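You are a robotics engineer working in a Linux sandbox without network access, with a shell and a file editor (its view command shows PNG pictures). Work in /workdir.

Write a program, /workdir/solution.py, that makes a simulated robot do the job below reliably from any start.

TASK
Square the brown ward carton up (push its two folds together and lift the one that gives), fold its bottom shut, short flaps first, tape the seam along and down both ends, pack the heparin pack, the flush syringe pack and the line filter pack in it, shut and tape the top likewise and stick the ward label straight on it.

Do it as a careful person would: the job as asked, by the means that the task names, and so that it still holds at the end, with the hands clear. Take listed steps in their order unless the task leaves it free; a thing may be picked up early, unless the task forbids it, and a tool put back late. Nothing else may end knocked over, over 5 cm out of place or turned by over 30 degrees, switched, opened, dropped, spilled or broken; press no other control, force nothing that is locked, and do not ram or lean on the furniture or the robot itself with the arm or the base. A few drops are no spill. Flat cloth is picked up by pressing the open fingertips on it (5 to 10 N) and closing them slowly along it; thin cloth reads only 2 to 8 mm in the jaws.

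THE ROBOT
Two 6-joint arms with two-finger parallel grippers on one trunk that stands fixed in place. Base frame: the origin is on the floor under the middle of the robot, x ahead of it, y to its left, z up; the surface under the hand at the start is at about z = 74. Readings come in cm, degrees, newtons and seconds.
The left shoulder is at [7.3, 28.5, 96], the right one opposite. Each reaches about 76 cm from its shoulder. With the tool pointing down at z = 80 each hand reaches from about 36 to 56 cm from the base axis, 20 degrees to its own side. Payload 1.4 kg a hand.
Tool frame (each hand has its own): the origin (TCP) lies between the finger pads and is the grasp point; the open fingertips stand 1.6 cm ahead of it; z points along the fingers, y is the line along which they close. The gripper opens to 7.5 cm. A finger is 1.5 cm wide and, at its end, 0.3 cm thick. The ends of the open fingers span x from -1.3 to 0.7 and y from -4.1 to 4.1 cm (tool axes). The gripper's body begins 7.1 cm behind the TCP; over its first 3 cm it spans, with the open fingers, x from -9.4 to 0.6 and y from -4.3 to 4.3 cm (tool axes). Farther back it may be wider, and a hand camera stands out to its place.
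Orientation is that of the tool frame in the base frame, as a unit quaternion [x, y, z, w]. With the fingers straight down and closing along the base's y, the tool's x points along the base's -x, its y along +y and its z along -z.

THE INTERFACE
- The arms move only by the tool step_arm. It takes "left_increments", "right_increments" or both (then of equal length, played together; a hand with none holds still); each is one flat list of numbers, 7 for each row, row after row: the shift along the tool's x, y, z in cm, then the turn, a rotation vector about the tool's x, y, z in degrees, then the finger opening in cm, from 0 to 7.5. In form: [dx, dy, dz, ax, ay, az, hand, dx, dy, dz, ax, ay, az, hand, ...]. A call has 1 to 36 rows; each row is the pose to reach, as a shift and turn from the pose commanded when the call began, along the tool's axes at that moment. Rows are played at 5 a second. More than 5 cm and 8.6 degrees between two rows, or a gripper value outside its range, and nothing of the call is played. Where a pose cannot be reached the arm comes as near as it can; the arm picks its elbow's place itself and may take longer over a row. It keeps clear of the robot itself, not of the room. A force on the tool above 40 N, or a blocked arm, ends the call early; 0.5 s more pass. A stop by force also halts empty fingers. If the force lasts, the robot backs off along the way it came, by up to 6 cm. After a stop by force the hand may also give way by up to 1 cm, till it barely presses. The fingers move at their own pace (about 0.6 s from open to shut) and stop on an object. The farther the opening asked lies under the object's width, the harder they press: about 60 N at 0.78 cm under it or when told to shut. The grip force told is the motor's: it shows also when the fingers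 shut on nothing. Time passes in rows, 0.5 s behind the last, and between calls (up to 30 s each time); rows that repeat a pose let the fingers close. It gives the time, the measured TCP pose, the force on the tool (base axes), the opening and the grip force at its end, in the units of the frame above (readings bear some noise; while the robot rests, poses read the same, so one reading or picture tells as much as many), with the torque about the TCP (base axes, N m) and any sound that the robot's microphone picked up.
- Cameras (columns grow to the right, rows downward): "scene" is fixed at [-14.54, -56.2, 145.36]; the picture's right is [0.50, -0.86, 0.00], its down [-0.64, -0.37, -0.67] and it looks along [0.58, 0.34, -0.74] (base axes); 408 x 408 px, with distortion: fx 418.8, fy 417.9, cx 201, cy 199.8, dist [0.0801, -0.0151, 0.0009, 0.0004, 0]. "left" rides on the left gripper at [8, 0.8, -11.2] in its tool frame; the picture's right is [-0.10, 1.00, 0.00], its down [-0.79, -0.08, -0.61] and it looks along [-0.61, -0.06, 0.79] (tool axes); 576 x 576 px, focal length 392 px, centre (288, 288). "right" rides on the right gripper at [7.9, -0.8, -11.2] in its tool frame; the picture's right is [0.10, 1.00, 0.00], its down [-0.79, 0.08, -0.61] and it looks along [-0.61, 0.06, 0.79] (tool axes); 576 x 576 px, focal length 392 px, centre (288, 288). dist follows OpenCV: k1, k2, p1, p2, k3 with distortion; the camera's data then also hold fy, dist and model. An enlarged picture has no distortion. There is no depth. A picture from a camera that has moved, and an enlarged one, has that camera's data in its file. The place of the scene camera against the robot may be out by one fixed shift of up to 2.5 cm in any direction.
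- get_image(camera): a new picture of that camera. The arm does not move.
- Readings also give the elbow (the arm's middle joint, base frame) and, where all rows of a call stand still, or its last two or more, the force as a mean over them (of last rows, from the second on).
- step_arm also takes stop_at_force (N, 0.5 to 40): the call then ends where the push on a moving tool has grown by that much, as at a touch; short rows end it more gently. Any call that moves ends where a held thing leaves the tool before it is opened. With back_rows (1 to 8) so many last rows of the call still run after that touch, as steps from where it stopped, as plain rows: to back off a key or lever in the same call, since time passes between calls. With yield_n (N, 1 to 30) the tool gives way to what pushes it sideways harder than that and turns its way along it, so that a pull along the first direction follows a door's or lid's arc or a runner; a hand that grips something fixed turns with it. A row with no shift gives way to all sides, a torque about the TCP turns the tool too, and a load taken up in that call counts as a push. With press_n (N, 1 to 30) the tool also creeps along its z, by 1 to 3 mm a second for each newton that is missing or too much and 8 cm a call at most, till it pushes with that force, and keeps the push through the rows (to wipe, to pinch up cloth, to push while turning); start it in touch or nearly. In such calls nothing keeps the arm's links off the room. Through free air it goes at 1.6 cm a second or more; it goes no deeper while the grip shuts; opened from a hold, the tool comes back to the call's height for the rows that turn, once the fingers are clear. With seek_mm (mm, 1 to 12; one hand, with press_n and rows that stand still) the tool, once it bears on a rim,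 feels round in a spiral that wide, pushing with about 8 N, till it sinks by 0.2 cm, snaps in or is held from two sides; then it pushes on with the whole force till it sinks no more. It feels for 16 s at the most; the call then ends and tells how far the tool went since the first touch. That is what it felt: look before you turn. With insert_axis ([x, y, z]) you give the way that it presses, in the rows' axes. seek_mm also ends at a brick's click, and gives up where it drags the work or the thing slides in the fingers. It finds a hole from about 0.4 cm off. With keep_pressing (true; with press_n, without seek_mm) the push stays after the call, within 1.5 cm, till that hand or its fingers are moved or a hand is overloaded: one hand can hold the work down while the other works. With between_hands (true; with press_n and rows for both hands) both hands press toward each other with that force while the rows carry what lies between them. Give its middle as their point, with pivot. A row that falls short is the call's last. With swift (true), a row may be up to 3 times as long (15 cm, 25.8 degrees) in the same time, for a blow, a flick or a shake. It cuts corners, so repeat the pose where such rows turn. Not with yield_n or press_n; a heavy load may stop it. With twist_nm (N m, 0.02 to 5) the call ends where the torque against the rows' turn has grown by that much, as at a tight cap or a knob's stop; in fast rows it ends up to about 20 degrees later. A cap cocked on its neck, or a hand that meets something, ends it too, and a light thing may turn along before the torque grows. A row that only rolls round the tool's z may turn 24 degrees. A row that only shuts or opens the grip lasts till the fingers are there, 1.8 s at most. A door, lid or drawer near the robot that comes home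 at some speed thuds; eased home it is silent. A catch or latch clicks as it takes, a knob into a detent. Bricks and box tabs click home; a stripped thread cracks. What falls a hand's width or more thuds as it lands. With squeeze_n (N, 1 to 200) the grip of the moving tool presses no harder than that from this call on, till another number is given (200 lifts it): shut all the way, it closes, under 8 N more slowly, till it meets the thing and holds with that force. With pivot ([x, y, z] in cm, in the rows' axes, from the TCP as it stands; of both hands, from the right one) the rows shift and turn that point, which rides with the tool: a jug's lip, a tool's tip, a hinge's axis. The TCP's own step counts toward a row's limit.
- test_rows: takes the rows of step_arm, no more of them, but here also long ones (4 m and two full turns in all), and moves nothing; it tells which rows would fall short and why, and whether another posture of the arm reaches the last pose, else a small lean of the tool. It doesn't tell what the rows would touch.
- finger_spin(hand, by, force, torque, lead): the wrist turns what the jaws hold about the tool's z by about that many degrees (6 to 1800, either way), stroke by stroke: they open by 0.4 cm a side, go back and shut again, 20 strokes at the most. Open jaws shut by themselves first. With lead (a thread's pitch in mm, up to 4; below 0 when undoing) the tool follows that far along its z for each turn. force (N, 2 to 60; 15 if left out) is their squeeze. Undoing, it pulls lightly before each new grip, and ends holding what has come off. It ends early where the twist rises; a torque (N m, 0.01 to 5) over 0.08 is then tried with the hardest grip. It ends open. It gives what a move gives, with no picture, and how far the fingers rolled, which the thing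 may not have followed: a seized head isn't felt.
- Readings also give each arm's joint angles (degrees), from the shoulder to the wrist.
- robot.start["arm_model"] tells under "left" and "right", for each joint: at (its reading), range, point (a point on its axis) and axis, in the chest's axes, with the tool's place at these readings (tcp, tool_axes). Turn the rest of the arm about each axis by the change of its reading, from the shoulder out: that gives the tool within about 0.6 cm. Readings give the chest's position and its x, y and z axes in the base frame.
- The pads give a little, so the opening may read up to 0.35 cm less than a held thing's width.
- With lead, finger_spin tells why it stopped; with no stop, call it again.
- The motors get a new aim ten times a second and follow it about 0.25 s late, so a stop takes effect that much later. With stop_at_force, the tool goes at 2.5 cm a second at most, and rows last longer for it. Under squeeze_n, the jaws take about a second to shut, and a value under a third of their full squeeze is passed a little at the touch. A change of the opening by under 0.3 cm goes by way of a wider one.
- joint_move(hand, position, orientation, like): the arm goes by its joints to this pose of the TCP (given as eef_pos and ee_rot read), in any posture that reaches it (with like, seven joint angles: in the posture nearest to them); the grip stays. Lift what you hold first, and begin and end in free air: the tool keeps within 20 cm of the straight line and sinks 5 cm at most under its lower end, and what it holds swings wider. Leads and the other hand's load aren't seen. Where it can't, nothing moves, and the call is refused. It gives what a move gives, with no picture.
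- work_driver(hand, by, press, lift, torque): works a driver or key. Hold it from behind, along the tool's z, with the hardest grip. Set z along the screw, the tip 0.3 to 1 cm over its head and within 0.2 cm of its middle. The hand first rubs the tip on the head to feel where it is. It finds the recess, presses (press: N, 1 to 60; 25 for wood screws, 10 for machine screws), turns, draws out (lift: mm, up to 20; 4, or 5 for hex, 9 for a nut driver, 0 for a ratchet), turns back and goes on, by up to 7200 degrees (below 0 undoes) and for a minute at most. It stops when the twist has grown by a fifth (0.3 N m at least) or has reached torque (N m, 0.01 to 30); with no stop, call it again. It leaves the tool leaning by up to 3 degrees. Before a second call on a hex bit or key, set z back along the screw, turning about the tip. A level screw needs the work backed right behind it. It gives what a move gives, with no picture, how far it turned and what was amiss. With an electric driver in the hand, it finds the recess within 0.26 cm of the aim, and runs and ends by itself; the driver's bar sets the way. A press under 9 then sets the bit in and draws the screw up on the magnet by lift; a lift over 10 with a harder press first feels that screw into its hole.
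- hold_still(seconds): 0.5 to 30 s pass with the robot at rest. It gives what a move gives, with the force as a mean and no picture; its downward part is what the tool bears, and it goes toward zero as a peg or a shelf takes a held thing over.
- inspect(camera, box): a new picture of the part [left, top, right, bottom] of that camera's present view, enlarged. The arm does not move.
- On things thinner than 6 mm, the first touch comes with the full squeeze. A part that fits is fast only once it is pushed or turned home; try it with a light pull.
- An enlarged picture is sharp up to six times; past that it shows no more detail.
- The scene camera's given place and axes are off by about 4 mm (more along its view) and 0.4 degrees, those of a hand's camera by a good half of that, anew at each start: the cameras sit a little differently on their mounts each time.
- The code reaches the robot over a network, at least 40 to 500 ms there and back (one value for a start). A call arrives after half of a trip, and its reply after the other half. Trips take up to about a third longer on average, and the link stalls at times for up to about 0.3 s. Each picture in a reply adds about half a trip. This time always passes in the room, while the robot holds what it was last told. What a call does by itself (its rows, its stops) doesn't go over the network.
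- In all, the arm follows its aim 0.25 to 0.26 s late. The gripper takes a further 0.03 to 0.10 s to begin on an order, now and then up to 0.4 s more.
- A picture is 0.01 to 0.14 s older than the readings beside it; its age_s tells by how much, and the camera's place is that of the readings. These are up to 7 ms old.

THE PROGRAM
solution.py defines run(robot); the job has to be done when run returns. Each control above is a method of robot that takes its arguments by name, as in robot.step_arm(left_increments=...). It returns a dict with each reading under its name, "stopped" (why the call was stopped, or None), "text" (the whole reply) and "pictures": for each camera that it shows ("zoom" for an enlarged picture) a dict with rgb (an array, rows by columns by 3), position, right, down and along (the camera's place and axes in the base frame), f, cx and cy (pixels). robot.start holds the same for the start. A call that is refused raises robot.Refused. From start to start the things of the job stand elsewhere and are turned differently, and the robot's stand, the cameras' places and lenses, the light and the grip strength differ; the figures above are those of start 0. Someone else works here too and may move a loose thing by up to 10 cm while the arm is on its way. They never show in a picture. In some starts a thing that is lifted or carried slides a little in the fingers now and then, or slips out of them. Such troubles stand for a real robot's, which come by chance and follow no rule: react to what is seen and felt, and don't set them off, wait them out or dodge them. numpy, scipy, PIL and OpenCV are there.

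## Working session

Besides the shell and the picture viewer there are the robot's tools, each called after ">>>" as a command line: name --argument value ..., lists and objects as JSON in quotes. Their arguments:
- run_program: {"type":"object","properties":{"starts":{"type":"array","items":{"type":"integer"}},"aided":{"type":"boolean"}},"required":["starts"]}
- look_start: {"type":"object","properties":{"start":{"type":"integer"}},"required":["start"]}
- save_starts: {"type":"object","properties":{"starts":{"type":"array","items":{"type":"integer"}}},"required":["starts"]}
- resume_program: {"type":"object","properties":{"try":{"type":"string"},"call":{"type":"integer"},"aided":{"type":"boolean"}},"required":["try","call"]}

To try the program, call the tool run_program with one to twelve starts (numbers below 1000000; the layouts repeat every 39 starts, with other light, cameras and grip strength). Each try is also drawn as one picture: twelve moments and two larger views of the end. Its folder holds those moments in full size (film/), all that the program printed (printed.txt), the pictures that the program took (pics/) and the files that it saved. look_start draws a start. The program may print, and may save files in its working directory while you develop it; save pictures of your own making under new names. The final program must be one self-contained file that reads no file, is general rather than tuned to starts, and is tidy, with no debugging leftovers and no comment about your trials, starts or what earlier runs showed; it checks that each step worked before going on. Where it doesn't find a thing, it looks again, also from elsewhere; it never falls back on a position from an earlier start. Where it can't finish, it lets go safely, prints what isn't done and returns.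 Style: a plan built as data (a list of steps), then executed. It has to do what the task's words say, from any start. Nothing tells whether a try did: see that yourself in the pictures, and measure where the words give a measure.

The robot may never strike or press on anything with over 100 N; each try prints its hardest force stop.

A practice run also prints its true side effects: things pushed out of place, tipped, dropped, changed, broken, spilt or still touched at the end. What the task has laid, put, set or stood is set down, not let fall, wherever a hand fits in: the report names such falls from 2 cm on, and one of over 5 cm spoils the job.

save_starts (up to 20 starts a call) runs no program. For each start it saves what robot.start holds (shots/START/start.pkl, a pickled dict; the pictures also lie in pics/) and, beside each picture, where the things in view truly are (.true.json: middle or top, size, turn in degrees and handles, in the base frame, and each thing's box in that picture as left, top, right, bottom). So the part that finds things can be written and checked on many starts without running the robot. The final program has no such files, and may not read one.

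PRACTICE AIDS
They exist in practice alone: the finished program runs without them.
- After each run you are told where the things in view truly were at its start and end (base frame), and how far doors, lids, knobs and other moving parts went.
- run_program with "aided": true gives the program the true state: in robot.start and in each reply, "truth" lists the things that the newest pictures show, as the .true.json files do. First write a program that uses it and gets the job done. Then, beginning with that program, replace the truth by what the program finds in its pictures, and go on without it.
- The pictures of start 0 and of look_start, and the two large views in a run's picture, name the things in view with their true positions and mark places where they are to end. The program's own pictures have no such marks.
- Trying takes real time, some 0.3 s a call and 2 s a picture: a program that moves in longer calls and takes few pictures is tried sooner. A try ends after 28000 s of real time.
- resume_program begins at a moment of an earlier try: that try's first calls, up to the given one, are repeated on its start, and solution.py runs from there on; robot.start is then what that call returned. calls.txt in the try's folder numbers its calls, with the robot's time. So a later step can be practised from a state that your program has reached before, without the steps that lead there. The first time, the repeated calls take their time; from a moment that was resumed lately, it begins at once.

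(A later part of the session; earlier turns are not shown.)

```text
truly, parts that move: brown ward carton back wall turns from 90 (shut) to 0 (open) degrees: 178 at the start, 45 to 178 on the way, 90.2 at the end; brown ward carton back bottom flap turns from 90 (shut) to 0 (open) degrees: 0 at the start, 0 to 90.4 on the way, 89.9 at the end; brown ward carton left wall turns from 90 (shut) to 0 (open) degrees: 2 at the start, 2 to 135 on the way, 89.8 at the end; brown ward carton back top flap turns from 90 (shut) to 0 (open) degrees: 0 at the start, -0.9 to 90.4 on the way, 90.1 at the end; brown ward carton front bottom flap turns from 90 (shut) to 0 (open) degrees: 0 at the start, 0 to 90.4 on the way, 89.9 at the end; brown ward carton left bottom flap turns from 90 (shut) to 0 (open) degrees: 0 at the start, -45.6 to 147.7 on the way, 89.7 at the end; brown ward carton front top flap turns from 90 (shut) to 0 (open) degrees: 0 at the start, -2 to 90.4 on the way, 90.2 at the end; brown ward carton left top flap turns from 90 (shut) to 0 (open) degrees: 0 at the start, -0.2 to 135.4 on the way, 89.9 at the end
698 The carton is packed, taped and labelled.

start 3: the program ran to its end; ended at 1031 s after 462 calls; force stops 1, the hardest at 40 N; side effects: wc filter is still touched; picture: runs/092_start3/film.png
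truly, at the start (base frame, cm): heparin pack middle [51.6, 4.5, 76.1], turned -145.0 degrees; brown ward carton inside top [36.0, -31.7, 81.8], turned -131.0 degrees; flush syringe pack middle [52.7, -17.6, 75.8], turned 173.0 degrees; line filter pack middle [58.8, -29.7, 76.0], turned -33.0 degrees; ward label middle [71.8, -20.6, 81.5], turned -169.0 degrees; brown ward carton front bottom flap middle [32.7, -28.8, 74.2], turned to 0.0 degrees (shut 90.0, open 0.0); brown ward carton left bottom flap middle [35.3, -26.4, 74.8], turned to 0.0 degrees (shut 90.0, open 0.0); brown ward carton back bottom flap middle [22.8, -40.1, 75.1], turned to 0.0 degrees (shut 90.0, open 0.0); brown ward carton left wall middle [41.9, -32.1, 74.8], turned to 2.0 degrees (shut 90.0, open 0.0); brown ward carton back wall middle [29.7, -46.1, 75.1], turned to 178.0 degrees (shut 90.0, open 0.0); brown ward carton right wall middle [27.4, -48.7, 74.4], turned to 2.0 degrees (shut 90.0, open 0.0); brown ward carton left top flap middle [48.5, -37.8, 74.8], turned to 0.0 degrees (shut 90.0, open 0.0); brown ward carton front top flap middle [46.5, -40.7, 74.2], turned to 0.0 degrees (shut 90.0, open 0.0); brown ward carton back top flap middle [36.6, -52.0, 75.1], turned to 0.0 degrees (shut 90.0, open 0.0); red tape gun middle [17.4, -63.2, 76.9], turned -17.0 degrees
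truly, at the end (base frame, cm): brown ward carton middle [43.5, -23.0, 79.5], turned -78.0 degrees; heparin pack middle [39.0, -19.5, 76.8], turned -82.0 degrees; flush syringe pack middle [34.8, -29.5, 76.5], turned 104.0 degrees; line filter pack middle [26.9, -26.3, 101.4], turned 8.0 degrees; ward label middle [71.8, -20.6, 81.5], turned -169.0 degrees; brown ward carton back top flap middle [28.6, -26.8, 88.6], turned to 0.5 degrees (shut 90.0, open 0.0); brown ward carton left top flap middle [33.8, -14.0, 88.2], turned to 0.3 degrees (shut 90.0, open 0.0); brown ward carton right top flap middle [38.4, -35.9, 88.2], turned to -1.5 degrees (shut 90.0, open 0.0); brown ward carton back wall middle [28.6, -26.8, 79.5], turned to 92.6 degrees (shut 90.0, open 0.0); brown ward carton front top flap middle [43.5, -23.0, 88.6], turned to -0.0 degrees (shut 90.0, open 0.0); brown ward carton left wall middle [33.7, -13.9, 79.5], turned to 87.4 degrees (shut 90.0, open 0.0); brown ward carton right wall middle [38.4, -35.8, 79.5], turned to 87.4 degrees (shut 90.0, open 0.0); brown ward carton back bottom flap middle [32.4, -26.0, 74.2], turned to 90.0 degrees (shut 90.0, open 0.0); brown ward carton right bottom flap middle [37.4, -32.1, 74.5], turned to 89.7 degrees (shut 90.0, open 0.0); brown ward carton front bottom flap middle [39.8, -23.8, 74.2], turned to 90.1 degrees (shut 90.0, open 0.0)
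truly, parts that move: brown ward carton front bottom flap turns from 90 (shut) to 0 (open) degrees: 0 at the start, 0 to 90.4 on the way, 90.1 at the end; brown ward carton left bottom flap turns from 90 (shut) to 0 (open) degrees: 0 at the start, -45.8 to 149.4 on the way, 89.7 at the end; brown ward carton back bottom flap turns from 90 (shut) to 0 (open) degrees: 0 at the start, -1.5 to 90.3 on the way, 90 at the end; brown ward carton left wall turns from 90 (shut) to 0 (open) degrees: 2 at the start, 2 to 135 on the way, 87.4 at the end; brown ward carton back wall turns from 90 (shut) to 0 (open) degrees: 178 at the start, 45 to 178 on the way, 92.6 at the end; brown ward carton right wall turns from 90 (shut) to 0 (open) degrees: 2 at the start, 2 to 135 on the way, 87.4 at the end; brown ward carton left top flap turns from 90 (shut) to 0 (open) degrees: 0 at the start, 0 to 0.4 on the way, 0.3 at the end; brown ward carton front top flap turns from 90 (shut) to 0 (open) degrees: 0 at the start, -0.2 to 1.8 on the way, -0 at the end
40 Trouble while trying to square the carton up: the right hand felt nothing where it should have touched
448 Trouble while trying to pack the line filter pack: stopped in row 3 (right hand): the force on the tool passed its limit at 40 N (the readings are fro
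456 Trouble while trying to pack the line filter pack: 'line filter pack'
461 Trouble while trying to pack the line filter pack: 'line filter pack'
462 Not done: pack the line filter pack; set the carton out for folding; fold the top's short flaps; fold the top's long flaps; tape the top; stick the la

start 4: the program ran to its end; ended at 1278 s after 699 calls; force stops 2, the hardest at 42 N; side effects: none; picture: runs/092_start4/film.png
truly, at the start (base frame, cm): brown ward carton middle [36.5, -16.7, 74.2], turned -132.0 degrees; heparin pack middle [41.7, 6.1, 76.1], turned -56.0 degrees; brown ward carton inside top [33.0, -13.5, 81.8], turned -132.0 degrees; flush syringe pack middle [57.6, 3.6, 75.8], turned 30.0 degrees; line filter pack middle [61.0, -12.5, 76.0], turned -48.0 degrees; ward label middle [69.7, -1.9, 81.5], turned -142.0 degrees; brown ward carton left wall middle [38.9, -14.1, 74.8], turned to 2.0 degrees (shut 90.0, open 0.0); brown ward carton back wall middle [26.5, -27.8, 75.1], turned to 178.0 degrees (shut 90.0, open 0.0); brown ward carton front top flap middle [43.3, -22.8, 74.2], turned to 0.0 degrees (shut 90.0, open 0.0); brown ward carton left top flap middle [45.4, -19.9, 74.8], turned to 0.0 degrees (shut 90.0, open 0.0); brown ward carton front bottom flap middle [29.8, -10.5, 74.2], turned to 0.0 degrees (shut 90.0, open 0.0); brown ward carton left bottom flap middle [32.4, -8.2, 74.8], turned to 0.0 degrees (shut 90.0, open 0.0); brown ward carton back top flap middle [33.2, -33.9, 75.1], turned to 0.0 degrees (shut 90.0, open 0.0); brown ward carton back bottom flap middle [19.7, -21.6, 75.1], turned to 0.0 degrees (shut 90.0, open 0.0); carton leaflet middle [60.8, -38.6, 87.3], turned -133.0 degrees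; red tape gun middle [13.4, -49.9, 76.9], turned -58.0 degrees
truly, at the end (base frame, cm): brown ward carton middle [47.7, 4.2, 79.5], turned -85.0 degrees; heparin pack middle [43.2, 9.3, 76.8], turned -87.0 degrees; brown ward carton inside top [40.0, 3.6, 74.8], turned -85.0 degrees; flush syringe pack middle [37.5, 0.3, 76.5], turned -82.0 degrees; line filter pack middle [44.0, -1.4, 76.7], turned -84.0 degrees; ward label middle [69.7, -1.9, 81.5], turned -142.0 degrees; brown ward carton left top flap middle [39.1, 14.6, 88.2], turned to 1.0 degrees (shut 90.0, open 0.0); brown ward carton back top flap middle [32.6, 2.8, 88.6], turned to 3.1 degrees (shut 90.0, open 0.0); red tape gun middle [16.3, -54.2, 76.9], turned -14.0 degrees; brown ward carton left wall middle [39.1, 14.6, 79.5], turned to 89.3 degrees (shut 90.0, open 0.0); brown ward carton back wall middle [32.4, 2.8, 79.5], turned to 90.7 degrees (shut 90.0, open 0.0); blue band vial middle [0.2, -61.0, 77.5], turned -165.0 degrees; brown ward carton left bottom flap middle [39.5, 10.8, 74.5], turned to 89.7 degrees (shut 90.0, open 0.0); green band vial middle [5.7, -66.5, 77.5], turned -125.0 degrees; yellow band vial middle [-5.3, -55.5, 77.5], turned -105.0 degrees; brown ward carton front top flap middle [48.0, 4.2, 88.6], turned to -5.3 degrees (shut 90.0, open 0.0)
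truly, parts that move: brown ward carton left wall turns from 90 (shut) to 0 (open) degrees: 2 at the start, 2 to 135 on the way, 89.3 at the end; brown ward carton back wall turns from 90 (shut) to 0 (open) degrees: 178 at the start, 45 to 178 on the way, 90.7 at the end; brown ward carton front top flap turns from 90 (shut) to 0 (open) degrees: 0 at the start, -5.5 to 1.2 on the way, -5.3 at the end; brown ward carton left top flap turns from 90 (shut) to 0 (open) degrees: 0 at the start, -0.1 to 2.4 on the way, 1 at the end; brown ward carton front bottom flap turns from 90 (shut) to 0 (open) degrees: 0 at the start, 0 to 90.5 on the way, 90 at the end; brown ward carton left bottom flap turns from 90 (shut) to 0 (open) degrees: 0 at the start, -45.4 to 149.3 on the way, 89.7 at the end; brown ward carton back top flap turns from 90 (shut) to 0 (open) degrees: 0 at the start, -0.8 to 5.3 on the way, 3.1 at the end; brown ward carton back bottom flap turns from 90 (shut) to 0 (open) degrees: 0 at the start, -1.5 to 90.6 on the way, 90 at the end
42 Trouble while trying to square the carton up: stopped in row 1 (left hand): the force on the tool passed its limit at 42 N (the readings are from afte
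284 Trouble while trying to tape the bottom: left hand out of reach, approached as far as the arm can: row 9 (row 9: the arm would meet the other arm; sho
371 Trouble while trying to turn the carton over: stopped in row 18 (right hand): the force on the tool passed its limit at 42 N (the readings are from af
617 Trouble while trying to fold the top's short flaps: the far flap does not fold
689 Trouble while trying to fold the top's short flaps: right hand out of reach, approached as far as the arm can: row 6 (row 6: the arm would meet the ot
698 Trouble while trying to fold the top's short flaps: no room for the right hand (arm)
699 Not done: fold the top's short flaps; fold the top's long flaps; tape the top; stick the label on; put the tape gun back; clear the hands

start 5: the program ran to its end; ended at 592 s after 293 calls; force stops 0; side effects: none; picture: runs/092_start5/film.png
truly, at the start (base frame, cm): brown ward carton middle [40.4, -26.3, 74.2], turned -158.0 degrees; heparin pack middle [51.6, 2.1, 76.1], turned -4.0 degrees; brown ward carton inside top [38.6, -21.9, 81.8], turned -158.0 degrees; flush syringe pack middle [58.4, -9.7, 75.8], turned 42.0 degrees; line filter pack middle [64.0, -29.1, 76.0], turned 167.0 degrees; ward label middle [72.2, -12.1, 81.5], turned -127.0 degrees; brown ward carton back wall middle [26.5, -32.0, 75.1], turned to 178.0 degrees (shut 90.0, open 0.0); brown ward carton back bottom flap middle [23.0, -23.6, 75.1], turned to 0.0 degrees (shut 90.0, open 0.0); brown ward carton back top flap middle [30.0, -40.4, 75.1], turned to 0.0 degrees (shut 90.0, open 0.0); brown ward carton right bottom flap middle [19.9, -25.3, 74.4], turned to -0.0 degrees (shut 90.0, open 0.0); brown ward carton left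 wall middle [43.6, -25.0, 74.8], turned to 2.0 degrees (shut 90.0, open 0.0); brown ward carton front bottom flap middle [36.9, -17.8, 74.2], turned to 0.0 degrees (shut 90.0, open 0.0); brown ward carton front top flap middle [43.8, -34.7, 74.2], turned to 0.0 degrees (shut 90.0, open 0.0); brown ward carton left bottom flap middle [40.3, -16.9, 74.8], turned to 0.0 degrees (shut 90.0, open 0.0); brown ward carton left top flap middle [46.9, -33.0, 74.8], turned to 0.0 degrees (shut 90.0, open 0.0); red tape gun middle [16.7, -63.1, 76.9], turned -47.0 degrees
truly, at the end (base frame, cm): brown ward carton middle [34.4, -27.7, 86.9], turned -55.0 degrees; heparin pack middle [51.6, 2.1, 76.1], turned -4.0 degrees; brown ward carton inside top [40.6, -23.3, 91.6], turned -55.0 degrees; flush syringe pack middle [58.4, -9.7, 75.8], turned 42.0 degrees; line filter pack middle [64.0, -29.1, 76.0], turned 167.0 degrees; ward label middle [72.2, -12.1, 81.5], turned -127.0 degrees; brown ward carton front bottom flap middle [37.5, -25.5, 92.2], turned to 90.3 degrees (shut 90.0, open 0.0); yellow band vial middle [-1.8, -66.1, 77.5], turned -105.0 degrees; red band vial middle [-7.3, -60.6, 77.5], turned -145.0 degrees; brown ward carton front top flap middle [34.4, -27.7, 77.8], turned to 0.8 degrees (shut 90.0, open 0.0); blue band vial middle [3.7, -71.6, 77.5], turned -165.0 degrees; brown ward carton right bottom flap middle [45.2, -29.5, 91.8], turned to 90.0 degrees (shut 90.0, open 0.0); brown ward carton left wall middle [34.4, -14.4, 86.9], turned to 87.4 degrees (shut 90.0, open 0.0); brown ward carton left bottom flap middle [36.5, -17.6, 91.8], turned to 90.0 degrees (shut 90.0, open 0.0); brown ward carton right wall middle [47.3, -32.7, 86.9], turned to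 87.4 degrees (shut 90.0, open 0.0); green band vial middle [9.2, -77.1, 77.5], turned -125.0 degrees
truly, parts that move: brown ward carton back wall turns from 90 (shut) to 0 (open) degrees: 178 at the start, 45 to 178 on the way, 92.6 at the end; brown ward carton back bottom flap turns from 90 (shut) to 0 (open) degrees: 0 at the start, 0 to 90.3 on the way, 90.3 at the end; brown ward carton back top flap turns from 90 (shut) to 0 (open) degrees: 0 at the start, -0.7 to 3.2 on the way, 1 at the end; brown ward carton right bottom flap turns from 90 (shut) to 0 (open) degrees: -0 at the start, -0 to 148.6 on the way, 90 at the end; brown ward carton left wall turns from 90 (shut) to 0 (open) degrees: 2 at the start, 2 to 135 on the way, 87.4 at the end; brown ward carton front bottom flap turns from 90 (shut) to 0 (open) degrees: 0 at the start, 0 to 90.4 on the way, 90.3 at the end; brown ward carton front top flap turns from 90 (shut) to 0 (open) degrees: 0 at the start, -0.4 to 1.2 on the way, 0.8 at the end; brown ward carton left bottom flap turns from 90 (shut) to 0 (open) degrees: 0 at the start, -45.8 to 147.1 on the way, 90 at the end
265 Trouble while trying to tape the bottom: stopped in row 29 (right hand): the held thing left the tool; the commanded pose is now the measured one
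279 Trouble while trying to tape the bottom: no room for the right hand (reach)
293 Trouble while trying to tape the bottom: no room for the right hand (reach)
293 Not done: tape the bottom; turn the carton over; find a place for packing; pack the heparin pack; pack the flush syringe pack; pack the line filter pa

start 6: the program ran to its end; ended at 1065 s after 530 calls; force stops 5, the hardest at 40 N; side effects: none; picture: runs/092_start6/film.png
truly, at the start (base frame, cm): brown ward carton middle [39.7, -24.2, 74.2], turned -135.0 degrees; heparin pack middle [43.3, -4.7, 76.1], turned 165.0 degrees; brown ward carton inside top [36.4, -20.9, 81.8], turned -135.0 degrees; flush syringe pack middle [61.0, -7.2, 75.8], turned -34.0 degrees; line filter pack middle [66.0, -26.0, 76.0], turned 177.0 degrees; ward label middle [73.7, -14.3, 81.5], turned -135.0 degrees; brown ward carton back wall middle [29.1, -34.8, 75.1], turned to 178.0 degrees (shut 90.0, open 0.0); brown ward carton back bottom flap middle [22.7, -28.3, 75.1], turned to 0.0 degrees (shut 90.0, open 0.0); brown ward carton right wall middle [26.6, -37.3, 74.4], turned to 2.0 degrees (shut 90.0, open 0.0); brown ward carton back top flap middle [35.6, -41.2, 75.1], turned to 0.0 degrees (shut 90.0, open 0.0); brown ward carton left wall middle [42.2, -21.7, 74.8], turned to 2.0 degrees (shut 90.0, open 0.0); brown ward carton front bottom flap middle [33.3, -17.7, 74.2], turned to 0.0 degrees (shut 90.0, open 0.0); brown ward carton right top flap middle [32.8, -43.5, 74.4], turned to -0.0 degrees (shut 90.0, open 0.0); brown ward carton front top flap middle [46.2, -30.7, 74.2], turned to 0.0 degrees (shut 90.0, open 0.0); brown ward carton left bottom flap middle [36.0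, -15.5, 74.8], turned to 0.0 degrees (shut 90.0, open 0.0); brown ward carton left top flap middle [48.4, -27.9, 74.8], turned to 0.0 degrees (shut 90.0, open 0.0)
truly, at the end (base frame, cm): brown ward carton middle [44.6, -27.1, 79.5], turned -79.0 degrees; heparin pack middle [39.9, -22.1, 76.8], turned -79.0 degrees; flush syringe pack middle [35.5, -32.2, 76.5], turned -79.0 degrees; line filter pack middle [66.5, -25.7, 76.0], turned 174.0 degrees; ward label middle [73.7, -14.3, 81.5], turned -135.0 degrees; brown ward carton back top flap middle [29.4, -30.2, 88.6], turned to -1.2 degrees (shut 90.0, open 0.0); red tape gun middle [14.3, -55.7, 76.9], turned -24.0 degrees; brown ward carton right top flap middle [39.1, -39.6, 88.2], turned to 0.9 degrees (shut 90.0, open 0.0); brown ward carton back wall middle [29.5, -30.2, 79.5], turned to 91.2 degrees (shut 90.0, open 0.0); brown ward carton right wall middle [39.1, -39.6, 79.5], turned to 88.8 degrees (shut 90.0, open 0.0); brown ward carton right bottom flap middle [38.3, -35.9, 74.5], turned to 89.8 degrees (shut 90.0, open 0.0); brown ward carton back bottom flap middle [33.3, -29.5, 74.2], turned to 90.0 degrees (shut 90.0, open 0.0); brown ward carton front top flap middle [44.6, -27.1, 88.6], turned to -0.3 degrees (shut 90.0, open 0.0); blue band vial middle [3.7, -71.6, 77.5], turned -165.0 degrees; brown ward carton left top flap middle [35.0, -17.6, 88.2], turned to -0.1 degrees (shut 90.0, open 0.0); green band vial middle [9.2, -77.1, 77.5], turned -125.0 degrees
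truly, parts that move: brown ward carton back wall turns from 90 (shut) to 0 (open) degrees: 178 at the start, 45 to 178 on the way, 91.2 at the end; brown ward carton back bottom flap turns from 90 (shut) to 0 (open) degrees: 0 at the start, -1.5 to 90.4 on the way, 90 at the end; brown ward carton right wall turns from 90 (shut) to 0 (open) degrees: 2 at the start, 2 to 135 on the way, 88.8 at the end; brown ward carton back top flap turns from 90 (shut) to 0 (open) degrees: 0 at the start, -1.2 to 5 on the way, -1.2 at the end; brown ward carton left wall turns from 90 (shut) to 0 (open) degrees: 2 at the start, 2 to 135 on the way, 88.8 at the end; brown ward carton front bottom flap turns from 90 (shut) to 0 (open) degrees: 0 at the start, 0 to 90.4 on the way, 90.2 at the end; brown ward carton right top flap turns from 90 (shut) to 0 (open) degrees: -0 at the start, -0.1 to 1.2 on the way, 0.9 at the end; brown ward carton front top flap turns from 90 (shut) to 0 (open) degrees: 0 at the start, -0.3 to 3.5 on the way, -0.3 at the end
249 Trouble while trying to tape the bottom: left hand out of reach, approached as far as the arm can: row 9 (row 9: the arm would meet the other arm; sho
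432 Trouble while trying to pack the flush syringe pack: the right hand does not reach that far
488 Trouble while trying to pack the line filter pack: stopped in row 5 (right hand): the force on the tool passed its limit at 40 N (the readings are fro
499 Trouble while trying to pack the line filter pack: 'line filter pack'
524 Trouble while trying to pack the line filter pack: stopped in row 5 (right hand): the force on the tool passed its limit at 40 N (the readings are fro
530 Not done: pack the line filter pack; set the carton out for folding; fold the top's short flaps; fold the top's long flaps; tape the top; stick the la

start 7: the program ran to its end; ended at 1316 s after 680 calls; force stops 0; side effects: none; picture: runs/092_start7/film.png
truly, at the start (base frame, cm): brown ward carton middle [30.2, -31.4, 74.2], turned -132.0 degrees; heparin pack middle [60.5, -10.8, 76.1], turned -15.0 degrees; brown ward carton inside top [26.7, -28.2, 81.8], turned -132.0 degrees; flush syringe pack middle [50.9, -22.1, 75.8], turned -130.0 degrees; line filter pack middle [44.8, -9.8, 76.0], turned -125.0 degrees; ward label middle [64.2, -26.0, 81.5], turned -162.0 degrees; brown ward carton left wall middle [32.5, -28.8, 74.8], turned to 2.0 degrees (shut 90.0, open 0.0); brown ward carton left bottom flap middle [26.0, -22.9, 74.8], turned to 0.0 degrees (shut 90.0, open 0.0); brown ward carton front bottom flap middle [23.4, -25.3, 74.2], turned to 0.0 degrees (shut 90.0, open 0.0); brown ward carton left top flap middle [39.1, -34.6, 74.8], turned to 0.0 degrees (shut 90.0, open 0.0); brown ward carton back wall middle [20.2, -42.6, 75.1], turned to 178.0 degrees (shut 90.0, open 0.0); brown ward carton front top flap middle [37.0, -37.5, 74.2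], turned to 0.0 degrees (shut 90.0, open 0.0); brown ward carton back bottom flap middle [13.4, -36.5, 75.1], turned to 0.0 degrees (shut 90.0, open 0.0); brown ward carton back top flap middle [27.0, -48.6, 75.1], turned to 0.0 degrees (shut 90.0, open 0.0); red tape gun middle [5.8, -60.4, 76.9], turned -23.0 degrees; carton leaflet middle [47.6, -65.7, 87.3], turned -125.0 degrees
truly, at the end (base frame, cm): brown ward carton middle [49.3, -22.6, 79.5], turned -49.0 degrees; ward label middle [64.2, -26.0, 81.5], turned -162.0 degrees; red tape gun middle [5.4, -58.8, 76.9], turned -33.0 degrees; brown ward carton back wall middle [37.9, -32.9, 79.5], turned to 90.7 degrees (shut 90.0, open 0.0); brown ward carton back top flap middle [40.7, -30.4, 84.8], turned to 90.1 degrees (shut 90.0, open 0.0); brown ward carton left top flap middle [38.7, -22.2, 84.4], turned to 90.0 degrees (shut 90.0, open 0.0); brown ward carton right top flap middle [48.4, -33.3, 84.4], turned to 90.0 degrees (shut 90.0, open 0.0); brown ward carton left wall middle [36.2, -19.4, 79.5], turned to 89.3 degrees (shut 90.0, open 0.0); carton leaflet middle [47.6, -65.7, 87.3], turned -125.0 degrees; brown ward carton front top flap middle [46.4, -25.1, 84.8], turned to 90.3 degrees (shut 90.0, open 0.0); brown ward carton right wall middle [51.0, -36.1, 79.5], turned to 89.3 degrees (shut 90.0, open 0.0); green band vial middle [2.2, -84.2, 77.5], turned -125.0 degrees
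truly, parts that move: brown ward carton left wall turns from 90 (shut) to 0 (open) degrees: 2 at the start, 2 to 135 on the way, 89.3 at the end; brown ward carton left bottom flap turns from 90 (shut) to 0 (open) degrees: 0 at the start, -46.1 to 148.4 on the way, 89.7 at the end; brown ward carton front bottom flap turns from 90 (shut) to 0 (open) degrees: 0 at the start, 0 to 90.5 on the way, 90 at the end; brown ward carton left top flap turns from 90 (shut) to 0 (open) degrees: 0 at the start, -0.8 to 135.4 on the way, 90 at the end; brown ward carton back wall turns from 90 (shut) to 0 (open) degrees: 178 at the start, 45 to 178 on the way, 90.7 at the end; brown ward carton front top flap turns from 90 (shut) to 0 (open) degrees: 0 at the start, -2.6 to 90.4 on the way, 90.3 at the end; brown ward carton back bottom flap turns from 90 (shut) to 0 (open) degrees: 0 at the start, -1.5 to 90.5 on the way, 90 at the end; brown ward carton back top flap turns from 90 (shut) to 0 (open) degrees: 0 at the start, -1 to 90.4 on the way, 90.1 at the end
666 Trouble while trying to tape the top: no room for the right hand (leaflet)
672 Trouble while trying to tape the top: no room for the right hand (leaflet)
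678 Trouble while trying to tape the top: no room for the right hand (sweep)
680 Not done: tape the top; stick the label on; put the tape gun back; clear the hands

start 8: the program ran to its end; ended at 205 s after 99 calls; force stops 3, the hardest at 46 N; side effects: none; picture: runs/092_start8/film.png
truly, at the start (base frame, cm): brown ward carton middle [32.7, -17.1, 74.2], turned -135.0 degrees; heparin pack middle [41.2, 4.8, 76.1], turned -132.0 degrees; brown ward carton inside top [29.3, -13.8, 81.8], turned -135.0 degrees; flush syringe pack middle [60.5, 5.6, 75.8], turned -21.0 degrees; line filter pack middle [54.0, -22.4, 76.0], turned -11.0 degrees; ward label middle [66.6, -7.2, 81.5], turned -135.0 degrees; brown ward carton left wall middle [35.1, -14.6, 74.8], turned to 2.0 degrees (shut 90.0, open 0.0); brown ward carton front top flap middle [39.1, -23.6, 74.2], turned to 0.0 degrees (shut 90.0, open 0.0); brown ward carton left top flap middle [41.3, -20.8, 74.8], turned to 0.0 degrees (shut 90.0, open 0.0); brown ward carton back wall middle [22.1, -27.7, 75.1], turned to 178.0 degrees (shut 90.0, open 0.0); brown ward carton back top flap middle [28.5, -34.2, 75.1], turned to 0.0 degrees (shut 90.0, open 0.0); brown ward carton left bottom flap middle [29.0, -8.5, 74.8], turned to 0.0 degrees (shut 90.0, open 0.0); brown ward carton front bottom flap middle [26.2, -10.7, 74.2], turned to 0.0 degrees (shut 90.0, open 0.0); brown ward carton back bottom flap middle [15.6, -21.3, 75.1], turned to 0.0 degrees (shut 90.0, open 0.0); carton leaflet middle [55.5, -50.6, 87.3], turned -135.0 degrees; red tape gun middle [6.0, -48.6, 76.9], turned -35.0 degrees
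truly, at the end (base frame, cm): brown ward carton middle [37.7, -23.1, 74.2], turned -156.0 degrees; heparin pack middle [41.2, 4.8, 76.1], turned -132.0 degrees; brown ward carton inside top [35.8, -18.8, 81.8], turned -156.0 degrees; flush syringe pack middle [60.5, 5.6, 75.8], turned -21.0 degrees; line filter pack middle [58.6, -21.1, 76.0], turned -11.0 degrees; ward label middle [66.6, -7.2, 81.5], turned -135.0 degrees; red tape gun middle [6.0, -48.6, 76.9], turned -35.0 degrees; brown ward carton right top flap middle [24.4, -38.6, 74.4], turned to -0.0 degrees (shut 90.0, open 0.0); brown ward carton back top flap middle [27.7, -37.5, 75.1], turned to 0.4 degrees (shut 90.0, open 0.0); brown ward carton back wall middle [24.0, -29.2, 75.1], turned to 178.0 degrees (shut 90.0, open 0.0); blue band vial middle [-3.3, -64.6, 77.5], turned -165.0 degrees; green band vial middle [2.2, -70.1, 77.5], turned -125.0 degrees; brown ward carton back bottom flap middle [20.3, -20.9, 75.1], turned to 0.0 degrees (shut 90.0, open 0.0); brown ward carton front top flap middle [41.4, -31.4, 74.2], turned to 0.0 degrees (shut 90.0, open 0.0); brown ward carton left top flap middle [44.5, -29.6, 74.8], turned to 0.4 degrees (shut 90.0, open 0.0); carton leaflet middle [55.5, -50.6, 87.3], turned -135.0 degrees
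truly, parts that move: brown ward carton left wall turns from 90 (shut) to 0 (open) degrees: 2 at the start, 2 to 2 on the way, 2 at the end; brown ward carton front top flap turns from 90 (shut) to 0 (open) degrees: 0 at the start, 0 to 0.1 on the way, 0 at the end; brown ward carton left top flap turns from 90 (shut) to 0 (open) degrees: 0 at the start, 0 to 0.4 on the way, 0.4 at the end; brown ward carton back wall turns from 90 (shut) to 0 (open) degrees: 178 at the start, 178 to 178 on the way, 178 at the end; brown ward carton back top flap turns from 90 (shut) to 0 (open) degrees: 0 at the start, 0 to 0.5 on the way, 0.4 at the end; brown ward carton left bottom flap turns from 90 (shut) to 0 (open) degrees: 0 at the start, 0 to 0 on the way, 0 at the end; brown ward carton front bottom flap turns from 90 (shut) to 0 (open) degrees: 0 at the start, 0 to 0 on the way, 0 at the end; brown ward carton back bottom flap turns from 90 (shut) to 0 (open) degrees: 0 at the start, 0 to 0 on the way, 0 at the end
64 Trouble while trying to square the carton up: stopped in row 1 (left hand): the force on the tool passed its limit at 46 N (the readings are from afte
80 Trouble while trying to square the carton up: stopped in row 1 (left hand): the force on the tool passed its limit at 42 N (the readings are from afte
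95 Trouble while trying to square the carton up: stopped in row 1 (left hand): the force on the tool passed its limit at 42 N (the readings are from afte
99 Not done: square the carton up; lay the tape gun ready; fold the bottom's short flaps; fold the bottom's long flaps; tape the bottom; turn the carton

start 9: the program ran to its end; ended at 1361 s after 718 calls; force stops 0; side effects: wc label is still touched; picture: runs/092_start9/film.png
truly, at the start (base frame, cm): brown ward carton middle [44.1, -23.5, 74.2], turned -120.0 degrees; heparin pack middle [56.6, -9.4, 76.1], turned -34.0 degrees; brown ward carton inside top [40.1, -21.1, 81.8], turned -120.0 degrees; flush syringe pack middle [65.3, -1.5, 75.8], turned -77.0 degrees; line filter pack middle [53.8, -41.0, 76.0], turned 33.0 degrees; ward label middle [77.4, -15.9, 81.5], turned -116.0 degrees; brown ward carton back bottom flap middle [28.7, -31.8, 75.1], turned to 0.0 degrees (shut 90.0, open 0.0); brown ward carton front bottom flap middle [36.2, -18.9, 74.2], turned to 0.0 degrees (shut 90.0, open 0.0); brown ward carton left bottom flap middle [38.4, -16.0, 74.8], turned to 0.0 degrees (shut 90.0, open 0.0); brown ward carton right bottom flap middle [27.2, -35.0, 74.4], turned to -0.0 degrees (shut 90.0, open 0.0); brown ward carton back wall middle [36.5, -36.4, 75.1], turned to 178.0 degrees (shut 90.0, open 0.0); brown ward carton left wall middle [45.9, -20.5, 74.8], turned to 2.0 degrees (shut 90.0, open 0.0); brown ward carton right wall middle [34.8, -39.5, 74.4], turned to 2.0 degrees (shut 90.0, open 0.0); brown ward carton back top flap middle [44.4, -41.0, 75.1], turned to 0.0 degrees (shut 90.0, open 0.0); brown ward carton front top flap middle [52.0, -28.1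, 74.2], turned to 0.0 degrees (shut 90.0, open 0.0); brown ward carton left top flap middle [53.4, -24.9, 74.8], turned to 0.0 degrees (shut 90.0, open 0.0)
truly, at the end (base frame, cm): brown ward carton middle [37.6, -23.2, 79.5], turned -26.0 degrees; ward label middle [17.6, -46.1, 92.4], turned 123.0 degrees; brown ward carton back top flap middle [32.5, -33.6, 84.8], turned to 89.8 degrees (shut 90.0, open 0.0); red tape gun middle [17.5, -57.4, 76.9], turned -29.0 degrees; brown ward carton back wall middle [30.9, -37.0, 79.5], turned to 90.2 degrees (shut 90.0, open 0.0); brown ward carton left top flap middle [27.6, -26.9, 84.4], turned to 89.8 degrees (shut 90.0, open 0.0); brown ward carton left wall middle [24.2, -25.2, 79.5], turned to 89.8 degrees (shut 90.0, open 0.0); brown ward carton front top flap middle [36.0, -26.7, 84.8], turned to 90.1 degrees (shut 90.0, open 0.0); yellow band vial middle [1.8, -69.7, 77.5], turned -105.0 degrees; blue band vial middle [7.3, -75.2, 77.5], turned -165.0 degrees; green band vial middle [12.8, -80.7, 77.5], turned -125.0 degrees
truly, parts that move: brown ward carton back bottom flap turns from 90 (shut) to 0 (open) degrees: 0 at the start, -1.5 to 90.4 on the way, 90 at the end; brown ward carton front bottom flap turns from 90 (shut) to 0 (open) degrees: 0 at the start, -0.6 to 90.4 on the way, 90.2 at the end; brown ward carton left bottom flap turns from 90 (shut) to 0 (open) degrees: 0 at the start, -44.4 to 145.3 on the way, 89.8 at the end; brown ward carton right bottom flap turns from 90 (shut) to 0 (open) degrees: -0 at the start, -2.3 to 146.6 on the way, 89.7 at the end; brown ward carton back wall turns from 90 (shut) to 0 (open) degrees: 178 at the start, 45 to 178 on the way, 90.2 at the end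; brown ward carton left wall turns from 90 (shut) to 0 (open) degrees: 2 at the start, 2 to 135 on the way, 89.8 at the end; brown ward carton right wall turns from 90 (shut) to 0 (open) degrees: 2 at the start, 2 to 135 on the way, 89.8 at the end; brown ward carton back top flap turns from 90 (shut) to 0 (open) degrees: 0 at the start, -1 to 90.4 on the way, 89.8 at the end
694 Trouble while trying to stick the label on: the label does not lie straight on the carton
708 Trouble while trying to stick the label on: no hand can take the label to the carton
716 Trouble while trying to stick the label on: no hand can take the label to the carton
718 Not done: stick the label on; put the tape gun back; clear the hands

start 10: the program ran to its end; ended at 1492 s after 772 calls; force stops 0; side effects: none; picture: runs/092_start10/film.png
truly, at the start (base frame, cm): brown ward carton middle [45.4, -23.4, 74.2], turned -161.0 degrees; heparin pack middle [44.8, 4.8, 76.1], turned 31.0 degrees; brown ward carton inside top [43.9, -19.0, 81.8], turned -161.0 degrees; flush syringe pack middle [61.7, 2.6, 75.8], turned 46.0 degrees; line filter pack middle [63.2, -12.6, 76.0], turned 131.0 degrees; ward label middle [75.5, -5.4, 81.5], turned -148.0 degrees; brown ward carton back wall middle [31.2, -28.2, 75.1], turned to 178.0 degrees (shut 90.0, open 0.0); brown ward carton back bottom flap middle [28.3, -19.5, 75.1], turned to 0.0 degrees (shut 90.0, open 0.0); brown ward carton back top flap middle [34.1, -36.8, 75.1], turned to 0.0 degrees (shut 90.0, open 0.0); brown ward carton right bottom flap middle [25.1, -21.0, 74.4], turned to -0.0 degrees (shut 90.0, open 0.0); brown ward carton left wall middle [48.7, -22.3, 74.8], turned to 2.0 degrees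 (shut 90.0, open 0.0); brown ward carton front bottom flap middle [42.5, -14.8, 74.2], turned to 0.0 degrees (shut 90.0, open 0.0); brown ward carton front top flap middle [48.3, -32.1, 74.2], turned to 0.0 degrees (shut 90.0, open 0.0); brown ward carton left bottom flap middle [46.0, -14.0, 74.8], turned to 0.0 degrees (shut 90.0, open 0.0); brown ward carton left top flap middle [51.5, -30.6, 74.8], turned to 0.0 degrees (shut 90.0, open 0.0); carton leaflet middle [57.4, -52.0, 87.3], turned -138.0 degrees
truly, at the end (base frame, cm): brown ward carton middle [53.4, -15.2, 79.5], turned -52.0 degrees; ward label middle [49.5, -18.1, 85.0], turned -140.0 degrees; red tape gun middle [15.7, -49.7, 76.9], turned -36.0 degrees; blue band vial middle [3.7, -64.6, 77.5], turned -165.0 degrees; yellow band vial middle [-1.8, -59.0, 77.5], turned -105.0 degrees; green band vial middle [9.2, -70.1, 77.5], turned -125.0 degrees; brown ward carton left wall middle [40.5, -11.1, 79.5], turned to 89.2 degrees (shut 90.0, open 0.0); brown ward carton back wall middle [41.3, -24.7, 79.5], turned to 90.8 degrees (shut 90.0, open 0.0); brown ward carton left top flap middle [42.9, -14.1, 84.4], turned to 89.9 degrees (shut 90.0, open 0.0); brown ward carton back top flap middle [44.4, -22.4, 84.8], turned to 90.0 degrees (shut 90.0, open 0.0); brown ward carton right top flap middle [51.8, -25.8, 84.4], turned to 89.9 degrees (shut 90.0, open 0.0); carton leaflet middle [57.6, -52.2, 87.3], turned -138.0 degrees
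truly, parts that move: brown ward carton back wall turns from 90 (shut) to 0 (open) degrees: 178 at the start, 45 to 178 on the way, 90.8 at the end; brown ward carton back bottom flap turns from 90 (shut) to 0 (open) degrees: 0 at the start, 0 to 90.4 on the way, 90 at the end; brown ward carton back top flap turns from 90 (shut) to 0 (open) degrees: 0 at the start, -1.8 to 90.4 on the way, 90 at the end; brown ward carton right bottom flap turns from 90 (shut) to 0 (open) degrees: -0 at the start, -0.9 to 151.6 on the way, 89.7 at the end; brown ward carton left wall turns from 90 (shut) to 0 (open) degrees: 2 at the start, 2 to 135 on the way, 89.2 at the end; brown ward carton front bottom flap turns from 90 (shut) to 0 (open) degrees: 0 at the start, 0 to 90.4 on the way, 90 at the end; brown ward carton front top flap turns from 90 (shut) to 0 (open) degrees: 0 at the start, -1.8 to 90.3 on the way, 90.2 at the end; brown ward carton left bottom flap turns from 90 (shut) to 0 (open) degrees: 0 at the start, -44.4 to 148.1 on the way, 89.7 at the end
408 Trouble while trying to pack the flush syringe pack: the right hand does not reach that far
772 The carton is packed, taped and labelled.

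start 22: the program ran to its end; ended at 1527 s after 695 calls; force stops 0; side effects: none; picture: runs/092_start22/film.png
truly, at the start (base frame, cm): brown ward carton middle [51.3, -27.7, 74.2], turned -133.0 degrees; heparin pack middle [60.4, -4.8, 76.1], turned -135.0 degrees; brown ward carton inside top [47.9, -24.5, 81.8], turned -133.0 degrees; flush syringe pack middle [67.6, -9.9, 75.8], turned -116.0 degrees; line filter pack middle [73.7, -28.7, 76.0], turned 63.0 degrees; ward label middle [79.2, -13.8, 81.5], turned -128.0 degrees; brown ward carton back bottom flap middle [34.4, -32.4, 75.1], turned to 0.0 degrees (shut 90.0, open 0.0); brown ward carton back wall middle [41.1, -38.7, 75.1], turned to 178.0 degrees (shut 90.0, open 0.0); brown ward carton front bottom flap middle [44.6, -21.5, 74.2], turned to 0.0 degrees (shut 90.0, open 0.0); brown ward carton left bottom flap middle [47.3, -19.2, 74.8], turned to 0.0 degrees (shut 90.0, open 0.0); red tape gun middle [26.2, -54.9, 76.9], turned -41.0 degrees; brown ward carton back top flap middle [47.7, -44.9, 75.1], turned to 0.0 degrees (shut 90.0, open 0.0); brown ward carton left wall middle [53.7, -25.2, 74.8], turned to 2.0 degrees (shut 90.0, open 0.0); brown ward carton front top flap middle [58.0, -34.0, 74.2], turned to 0.0 degrees (shut 90.0, open 0.0); brown ward carton left top flap middle [60.1, -31.1, 74.8], turned to 0.0 degrees (shut 90.0, open 0.0)
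truly, at the end (base frame, cm): brown ward carton middle [49.5, -19.8, 79.5], turned -61.0 degrees; ward label middle [44.7, -21.6, 85.0], turned -151.0 degrees; red tape gun middle [26.8, -54.7, 76.9], turned -40.0 degrees; red band vial middle [3.3, -64.1, 77.5], turned -145.0 degrees; yellow band vial middle [8.8, -69.6, 77.5], turned -105.0 degrees; brown ward carton back wall middle [36.2, -27.5, 79.5], turned to 90.8 degrees (shut 90.0, open 0.0); brown ward carton back top flap middle [39.6, -25.7, 84.8], turned to 89.9 degrees (shut 90.0, open 0.0); blue band vial middle [14.4, -75.2, 77.5], turned -165.0 degrees; brown ward carton right top flap middle [46.4, -30.1, 84.4], turned to 89.9 degrees (shut 90.0, open 0.0); brown ward carton right wall middle [48.3, -33.4, 79.5], turned to 89.2 degrees (shut 90.0, open 0.0); brown ward carton left top flap middle [39.3, -17.2, 84.4], turned to 89.9 degrees (shut 90.0, open 0.0); green vial adapter middle [-3.7, -71.9, 75.7], turned 45.0 degrees; green band vial middle [19.9, -80.7, 77.5], turned -125.0 degrees; brown ward carton left wall middle [37.4, -13.9, 79.5], turned to 89.2 degrees (shut 90.0, open 0.0); brown ward carton front top flap middle [46.2, -21.7, 84.8], turned to 90.2 degrees (shut 90.0, open 0.0)
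truly, parts that move: brown ward carton back bottom flap turns from 90 (shut) to 0 (open) degrees: 0 at the start, -1.5 to 90.4 on the way, 90 at the end; brown ward carton back wall turns from 90 (shut) to 0 (open) degrees: 178 at the start, 45 to 178 on the way, 90.8 at the end; brown ward carton front bottom flap turns from 90 (shut) to 0 (open) degrees: 0 at the start, 0 to 90.4 on the way, 89.9 at the end; brown ward carton left bottom flap turns from 90 (shut) to 0 (open) degrees: 0 at the start, -45.9 to 152.7 on the way, 89.8 at the end; brown ward carton back top flap turns from 90 (shut) to 0 (open) degrees: 0 at the start, -0.6 to 90.4 on the way, 89.9 at the end; brown ward carton left wall turns from 90 (shut) to 0 (open) degrees: 2 at the start, 2 to 135 on the way, 89.2 at the end; brown ward carton front top flap turns from 90 (shut) to 0 (open) degrees: 0 at the start, -1.3 to 90.4 on the way, 90.2 at the end; brown ward carton left top flap turns from 90 (shut) to 0 (open) degrees: 0 at the start, 0 to 135.5 on the way, 89.9 at the end
695 The carton is packed, taped and labelled.
```

```bash
cd /workdir; cp solution.py old/sol_092.py; cat > dev/tr.sh <<'E'
#!/bin/bash
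# dev/tr.sh RUNDIR [lines before] [which trouble]: the log before a trouble
sed 's/np.float64//g;s/array//g;s/  */ /g' $1/log.txt | grep -m${3:-1} -B${2:-6} '^TROUBLE' | tail -n $((${2:-6}+1)) | cut -c1-${W:-330}
E
chmod +x dev/tr.sh; grep -h '^==' runs/092_start1/log.txt | tr '\n' ' '; echo; for s in 0 4 6; do echo "-- $s"; grep -A1 -B4 -m1 'Trouble while trying to tape' runs/092_start$s/log.txt | sed 's/np.float64//g;s/  */ /g' | cut -c1-330; done
```

```text
== 0 survey #16 57s cpu 11 fla[-0.9 -0.8 -1. ] tap[-1.8 -0.3 -0.8] war[-0.5 -1.6 -0.6] hep[-0.1 -0.7 -1.2] flu[ 0.  -1.  -1.3] lin[ 0.  -1.3 -1.6] == 1 square_up #81 327s cpu 17  == 2 stage_gun #81 2s cpu 19  == 3 fold_short_flaps #163 306s cpu 25  == 4 fold_long_flaps #196 126s cpu 27  == 5 tape #273 323s cpu 33  == 6 turn_over #298 163s cpu 38  == 7 choose_pack_site #298 0s cpu 38  == 8 pack #342 169s cpu 42  == 9 pack #379 113s cpu 43  == 10 pack #436 138s cpu 47  == 11 straighten #451 45s cpu 49  == 12 fold_short_flaps #532 331s cpu 54  == 13 fold_long_flaps #565 131s cpu 56  == 14 tape #641 419s cpu 63  == 15 stick_label #693 232s cpu 68  == 16 return_gun #695 8s cpu 69  == 17 rest #696 4s cpu 69  
-- 0
 -4,1.6: -0.0 0.2 0.1 rip; ! 237 ['heard: rip, rip']
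 0.5,1.6: -0.1 0.1 0.0 rip rip;#238 half l[31.9, -14.8, 86.9] r[44.3, -33.4, 86.9] [31.6, -28.2, 86.9] -56.0 90 bbf=90 fbf=90 ftf=1 lbf=92 lw=89 rbf=91 rtf=1 rw=89
 ! 239 ['left hand out of reach, approached as far as the arm can: row 9 (row 9: the arm would meet the other arm; short by 0.7 cm and 1.0 degrees)']
 ! gap 1.2 12 33 [[10.7, -34.5, 0.0, 122.1, 27.1, 74.4, -25.9], [60.3, 33.2, 0.0, 77.4, 26.0, 92.9, 1.9]]
Trouble while trying to tape the bottom: left hand out of reach, approached as far as the arm can: row 9 (row 9: the arm would meet the other arm; short by 0.7 cm and 1.0 degrees)
TROUBLE 239 Trouble ['tape:1972', 'run_gun:1934', 'move:411', 'play:376']
-- 4
 -4,1.6: 0.9 -0.0 0.2 rip; ! 282 ['heard: rip, rip']
 0.5,1.6: 0.2 0.2 0.1 rip rip;#283 half l[32.4, -8.8, 86.9] r[44.8, -27.4, 86.9] b[45.1, -13.9, 86.9] bbf=90 btf=1 fbf=90 lbf=94 lw=89 rbf=93 rw=89
 ! 284 ['left hand out of reach, approached as far as the arm can: row 9 (row 9: the arm would meet the other arm; short by 0.6 cm and 1.0 degrees)']
 ! gap 1.0 12 33 [[27.9, -30.2, 0.0, 120.3, 22.0, 90.8, -15.8], [56.3, 22.3, 0.0, 93.6, 19.4, 90.7, -1.4]]
Trouble while trying to tape the bottom: left hand out of reach, approached as far as the arm can: row 9 (row 9: the arm would meet the other arm; short by 0.6 cm and 1.0 degrees)
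TROUBLE 284 Trouble ['tape:1972', 'run_gun:1934', 'move:411', 'play:376']
-- 6
 -4,1.6: 1.6 0.1 0.1 rip; ! 247 ['heard: rip, rip']
 0.5,1.6: 0.4 -0.0 0.1 rip rip;#248 half l[35.6, -13.6, 86.9] r[48.6, -31.9, 86.9] [35.7, -27.1, 86.9] -55.0 90 bbf=90 fbf=90 lbf=91 lw=89 rbf=91 rtf=1 rw=89
 ! 249 ['left hand out of reach, approached as far as the arm can: row 9 (row 9: the arm would meet the other arm; short by 0.6 cm and 1.0 degrees)']
 ! gap 1.0 8 33 [[10.9, -30.1, 0.0, 120.8, 15.8, 69.9, -23.8], [56.1, 35.6, 0.0, 73.0, 28.2, 90.9, 4.4]]
Trouble while trying to tape the bottom: left hand out of reach, approached as far as the arm can: row 9 (row 9: the arm would meet the other arm; short by 0.6 cm and 1.0 degrees)
TROUBLE 249 Trouble ['tape:1972', 'run_gun:1934', 'move:411', 'play:376']
```

```bash
cd /workdir; dev/tr.sh runs/092_start5 5; grep -A12 -m1 ^TROUBLE runs/092_start5/log.txt | tail -12| sed 's/np.float64//g;s/  */ /g' | cut -c1-250; ls runs/092_start5/pics | grep png | tail -14 | tr '\n' ' '; echo; echo -- 3; dev/tr.sh runs/092_start3 3; dev/tr.sh runs/092_start3 5 2;  echo -- 6; dev/tr.sh runs/092_start6 4 2; dev/tr.sh runs/092_start6 5 3; echo -- 10;  dev/tr.sh runs/092_start10 4
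```

```text
 12.3,-3: 0.5 0.1 -0.3 rip; ! 252 ['heard: rip']
 12.3,-4.6: 0.4 0.0 -0.2 rip; 12.3,-4.7: 0.5 0.0 -0.0;#254 down l[34.5, -14.3, 86.9] r[47.3, -32.7, 86.9] b[47.3, -19.4, 86.9] [34.4, -27.7, 86.9] -55.0 90 bbf=90 btf=1 fbf=90 lbf=90 lw=87 rbf=90 rw=87
 13.2,-4.8: 1.0 -0.3 -0.2; 13.5,-4.8: 0.8 0.3 -0.3; 15.3,-4.8: 1.0 0.0 -0.3; 18,-5.5: 1.1 -0.1 -0.3; 20.5,-6: 1.1 -0.2 -0.2; ! 260 ['heard: snap']
 23,-6.5: 1.0 -0.3 -0.1 snap; ! 265 ['heard: thud']
Trouble while trying to tape the bottom: stopped in row 29 (right hand): the held thing left the tool; the commanded pose is now the measured one
TROUBLE 265 Slip ['tape:1972', 'run_gun:1945', 'lay:1771', 'travel:589', 'play:376']
TROUBLE 265 Slip ['tape:1972', 'run_gun:1945', 'lay:1771', 'travel:589', 'play:376']
 carton [ 41.3 -23.4 125.5 -3.2 85. 84.2 90. 86.9] 255 0.93 ('miss', array([0.4, 0.1, 0.3]), 'bbf=90 fbf=90 lbf=90 lw=87 rbf=90 rw=87')
Trouble while trying to tape the bottom: no room for the right hand (reach)
TROUBLE 279 Trouble ['tape:1971', 'fetch_gun:1885', 'locate:1168', 'watch:842', 'choose:536']
 carton [ 41.4 -23.4 125.6 -3.3 83.2 76. 90. 86.8] 252 0.91 ('miss', array([0.5, 0.1, 0.4]), 'bbf=90 fbf=90 lbf=90 lw=87 rbf=90 rw=87')
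Trouble while trying to tape the bottom: no room for the right hand (reach)
TROUBLE 293 Trouble ['tape:1971', 'fetch_gun:1885', 'locate:1168', 'watch:842', 'choose:536']
Not done: tape the bottom; turn the carton over; find a place for packing; pack the heparin pack; pack the flush syringe pack; pack the line filter pack; set the carton out for folding; fold the top's short flaps; fold the top's long flaps; tape the 
252_left.png 259_scene.png 271_scene.png 288_scene.png 303_left.png 305_right.png 308_right.png 310_right.png 313_left.png 318_left.png 320_right.png 323_right.png 325_right.png 328_left.png 
-- 3
 slide flush syringe pack right [ 52.32 -18.16] [ 58.32 -12.16] 0 room 4.1
 touch 0.2 0.09 touch 0.6 0.42 touch 1.0 0.54 slide line filter pack right [ 58.33 -30.5 ] [ 62.83 -33.5 ] 0 room 3.2
 touch 0.2 0.21 touch 0.6 0.59 touch 1.0 0.94 touch 1.4 1.4 touch 1.8 1.72 touch 2.2 2.19 touch 2.6 2.47Trouble while trying to square the carton up: the right hand felt nothing where it should have touched
TROUBLE 40 Trouble ['square_up:1552', 'make_room:1422', 'clear_packs:1441', 'shift_until:1308', 'slide:1293', 'touch:437']
 grip line filter pack [ 58.38 -24.31 -36.91] -1 12 0 1.7
 take line filter pack -0.05
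 carton [ 36.5 -28.5 102.1 3.4 -1.2 2.1 1.6 -0.9] 123 0.52 ('miss', ([ 0.4, -3.6, -0. ]), 'bbf=90 fbf=90 lw=87 rbf=90 rw=87')
 carton [ 35.3 -25. 101.8 1.7 0.5 -0.4 0.2 -0.8] 199 0.89 ('miss', ([-0.7, -0.1, -0.4]), 'bbf=90 fbf=90 lbf=90 lw=87 rbf=90 rw=87')
 [0.04 0.14 0.11] [0. 0.13 0.06]Trouble while trying to pack the line filter pack: stopped in row 3 (right hand): the force on the tool passed its limit at 40 N (the readings are from after the stop); the commanded pose is now the measured one
TROUBLE 448 Trouble ['pack:2169', 'lower:2133', 'move:411', 'play:376']
-- 6
 grip flush syringe pack [ 60.71 -8.06 -34.48] -1 20 -10 1.5
 grip flush syringe pack [ 56.96 -0.89 -34.31] -1 20 -10 1.3
 take flush syringe pack 0.27
Trouble while trying to pack the flush syringe pack: the right hand does not reach that far
TROUBLE 432 Trouble ['pack:2162', 'fetch_pack:2102', 'take:1754', 'move:411', 'play:364', 'rows:350', 'for_motors:337']
 grip line filter pack [ 65.13 -27.2 -3.12] -1 20 0 1.1
 ! 487 ['the right upper arm leant on something, up to 8 N']
 take line filter pack -0.05
 ! 488 ["right hand out of reach, approached as far as the arm can: row 4 (row 4: the arm can't take that pose from this posture; short by 1.0 cm and 0.0 degrees)", 'the right upper arm leant on something, up to 24 N']
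Trouble while trying to pack the line filter pack: stopped in row 5 (right hand): the force on the tool passed its limit at 40 N (the readings are from after the stop); the commanded pose is now the measured one
TROUBLE 488 Trouble ['pack:2162', 'fetch_pack:2102', 'take:1754', 'move:411', 'play:376']
-- 10
 slide flush syringe pack left [60.86 4.53] [53.36 4.53] 0 room 3.9
 touch 0.2 0.06 touch 0.6 0.38 touch 1.0 0.42 grip flush syringe pack [53.85 4.54 47.25] -1 20 10 0.8
 take flush syringe pack 0.0
Trouble while trying to pack the flush syringe pack: the right hand does not reach that far
TROUBLE 408 Trouble ['pack:2162', 'fetch_pack:2102', 'take:1754', 'move:411', 'play:364', 'rows:350', 'for_motors:337']
```

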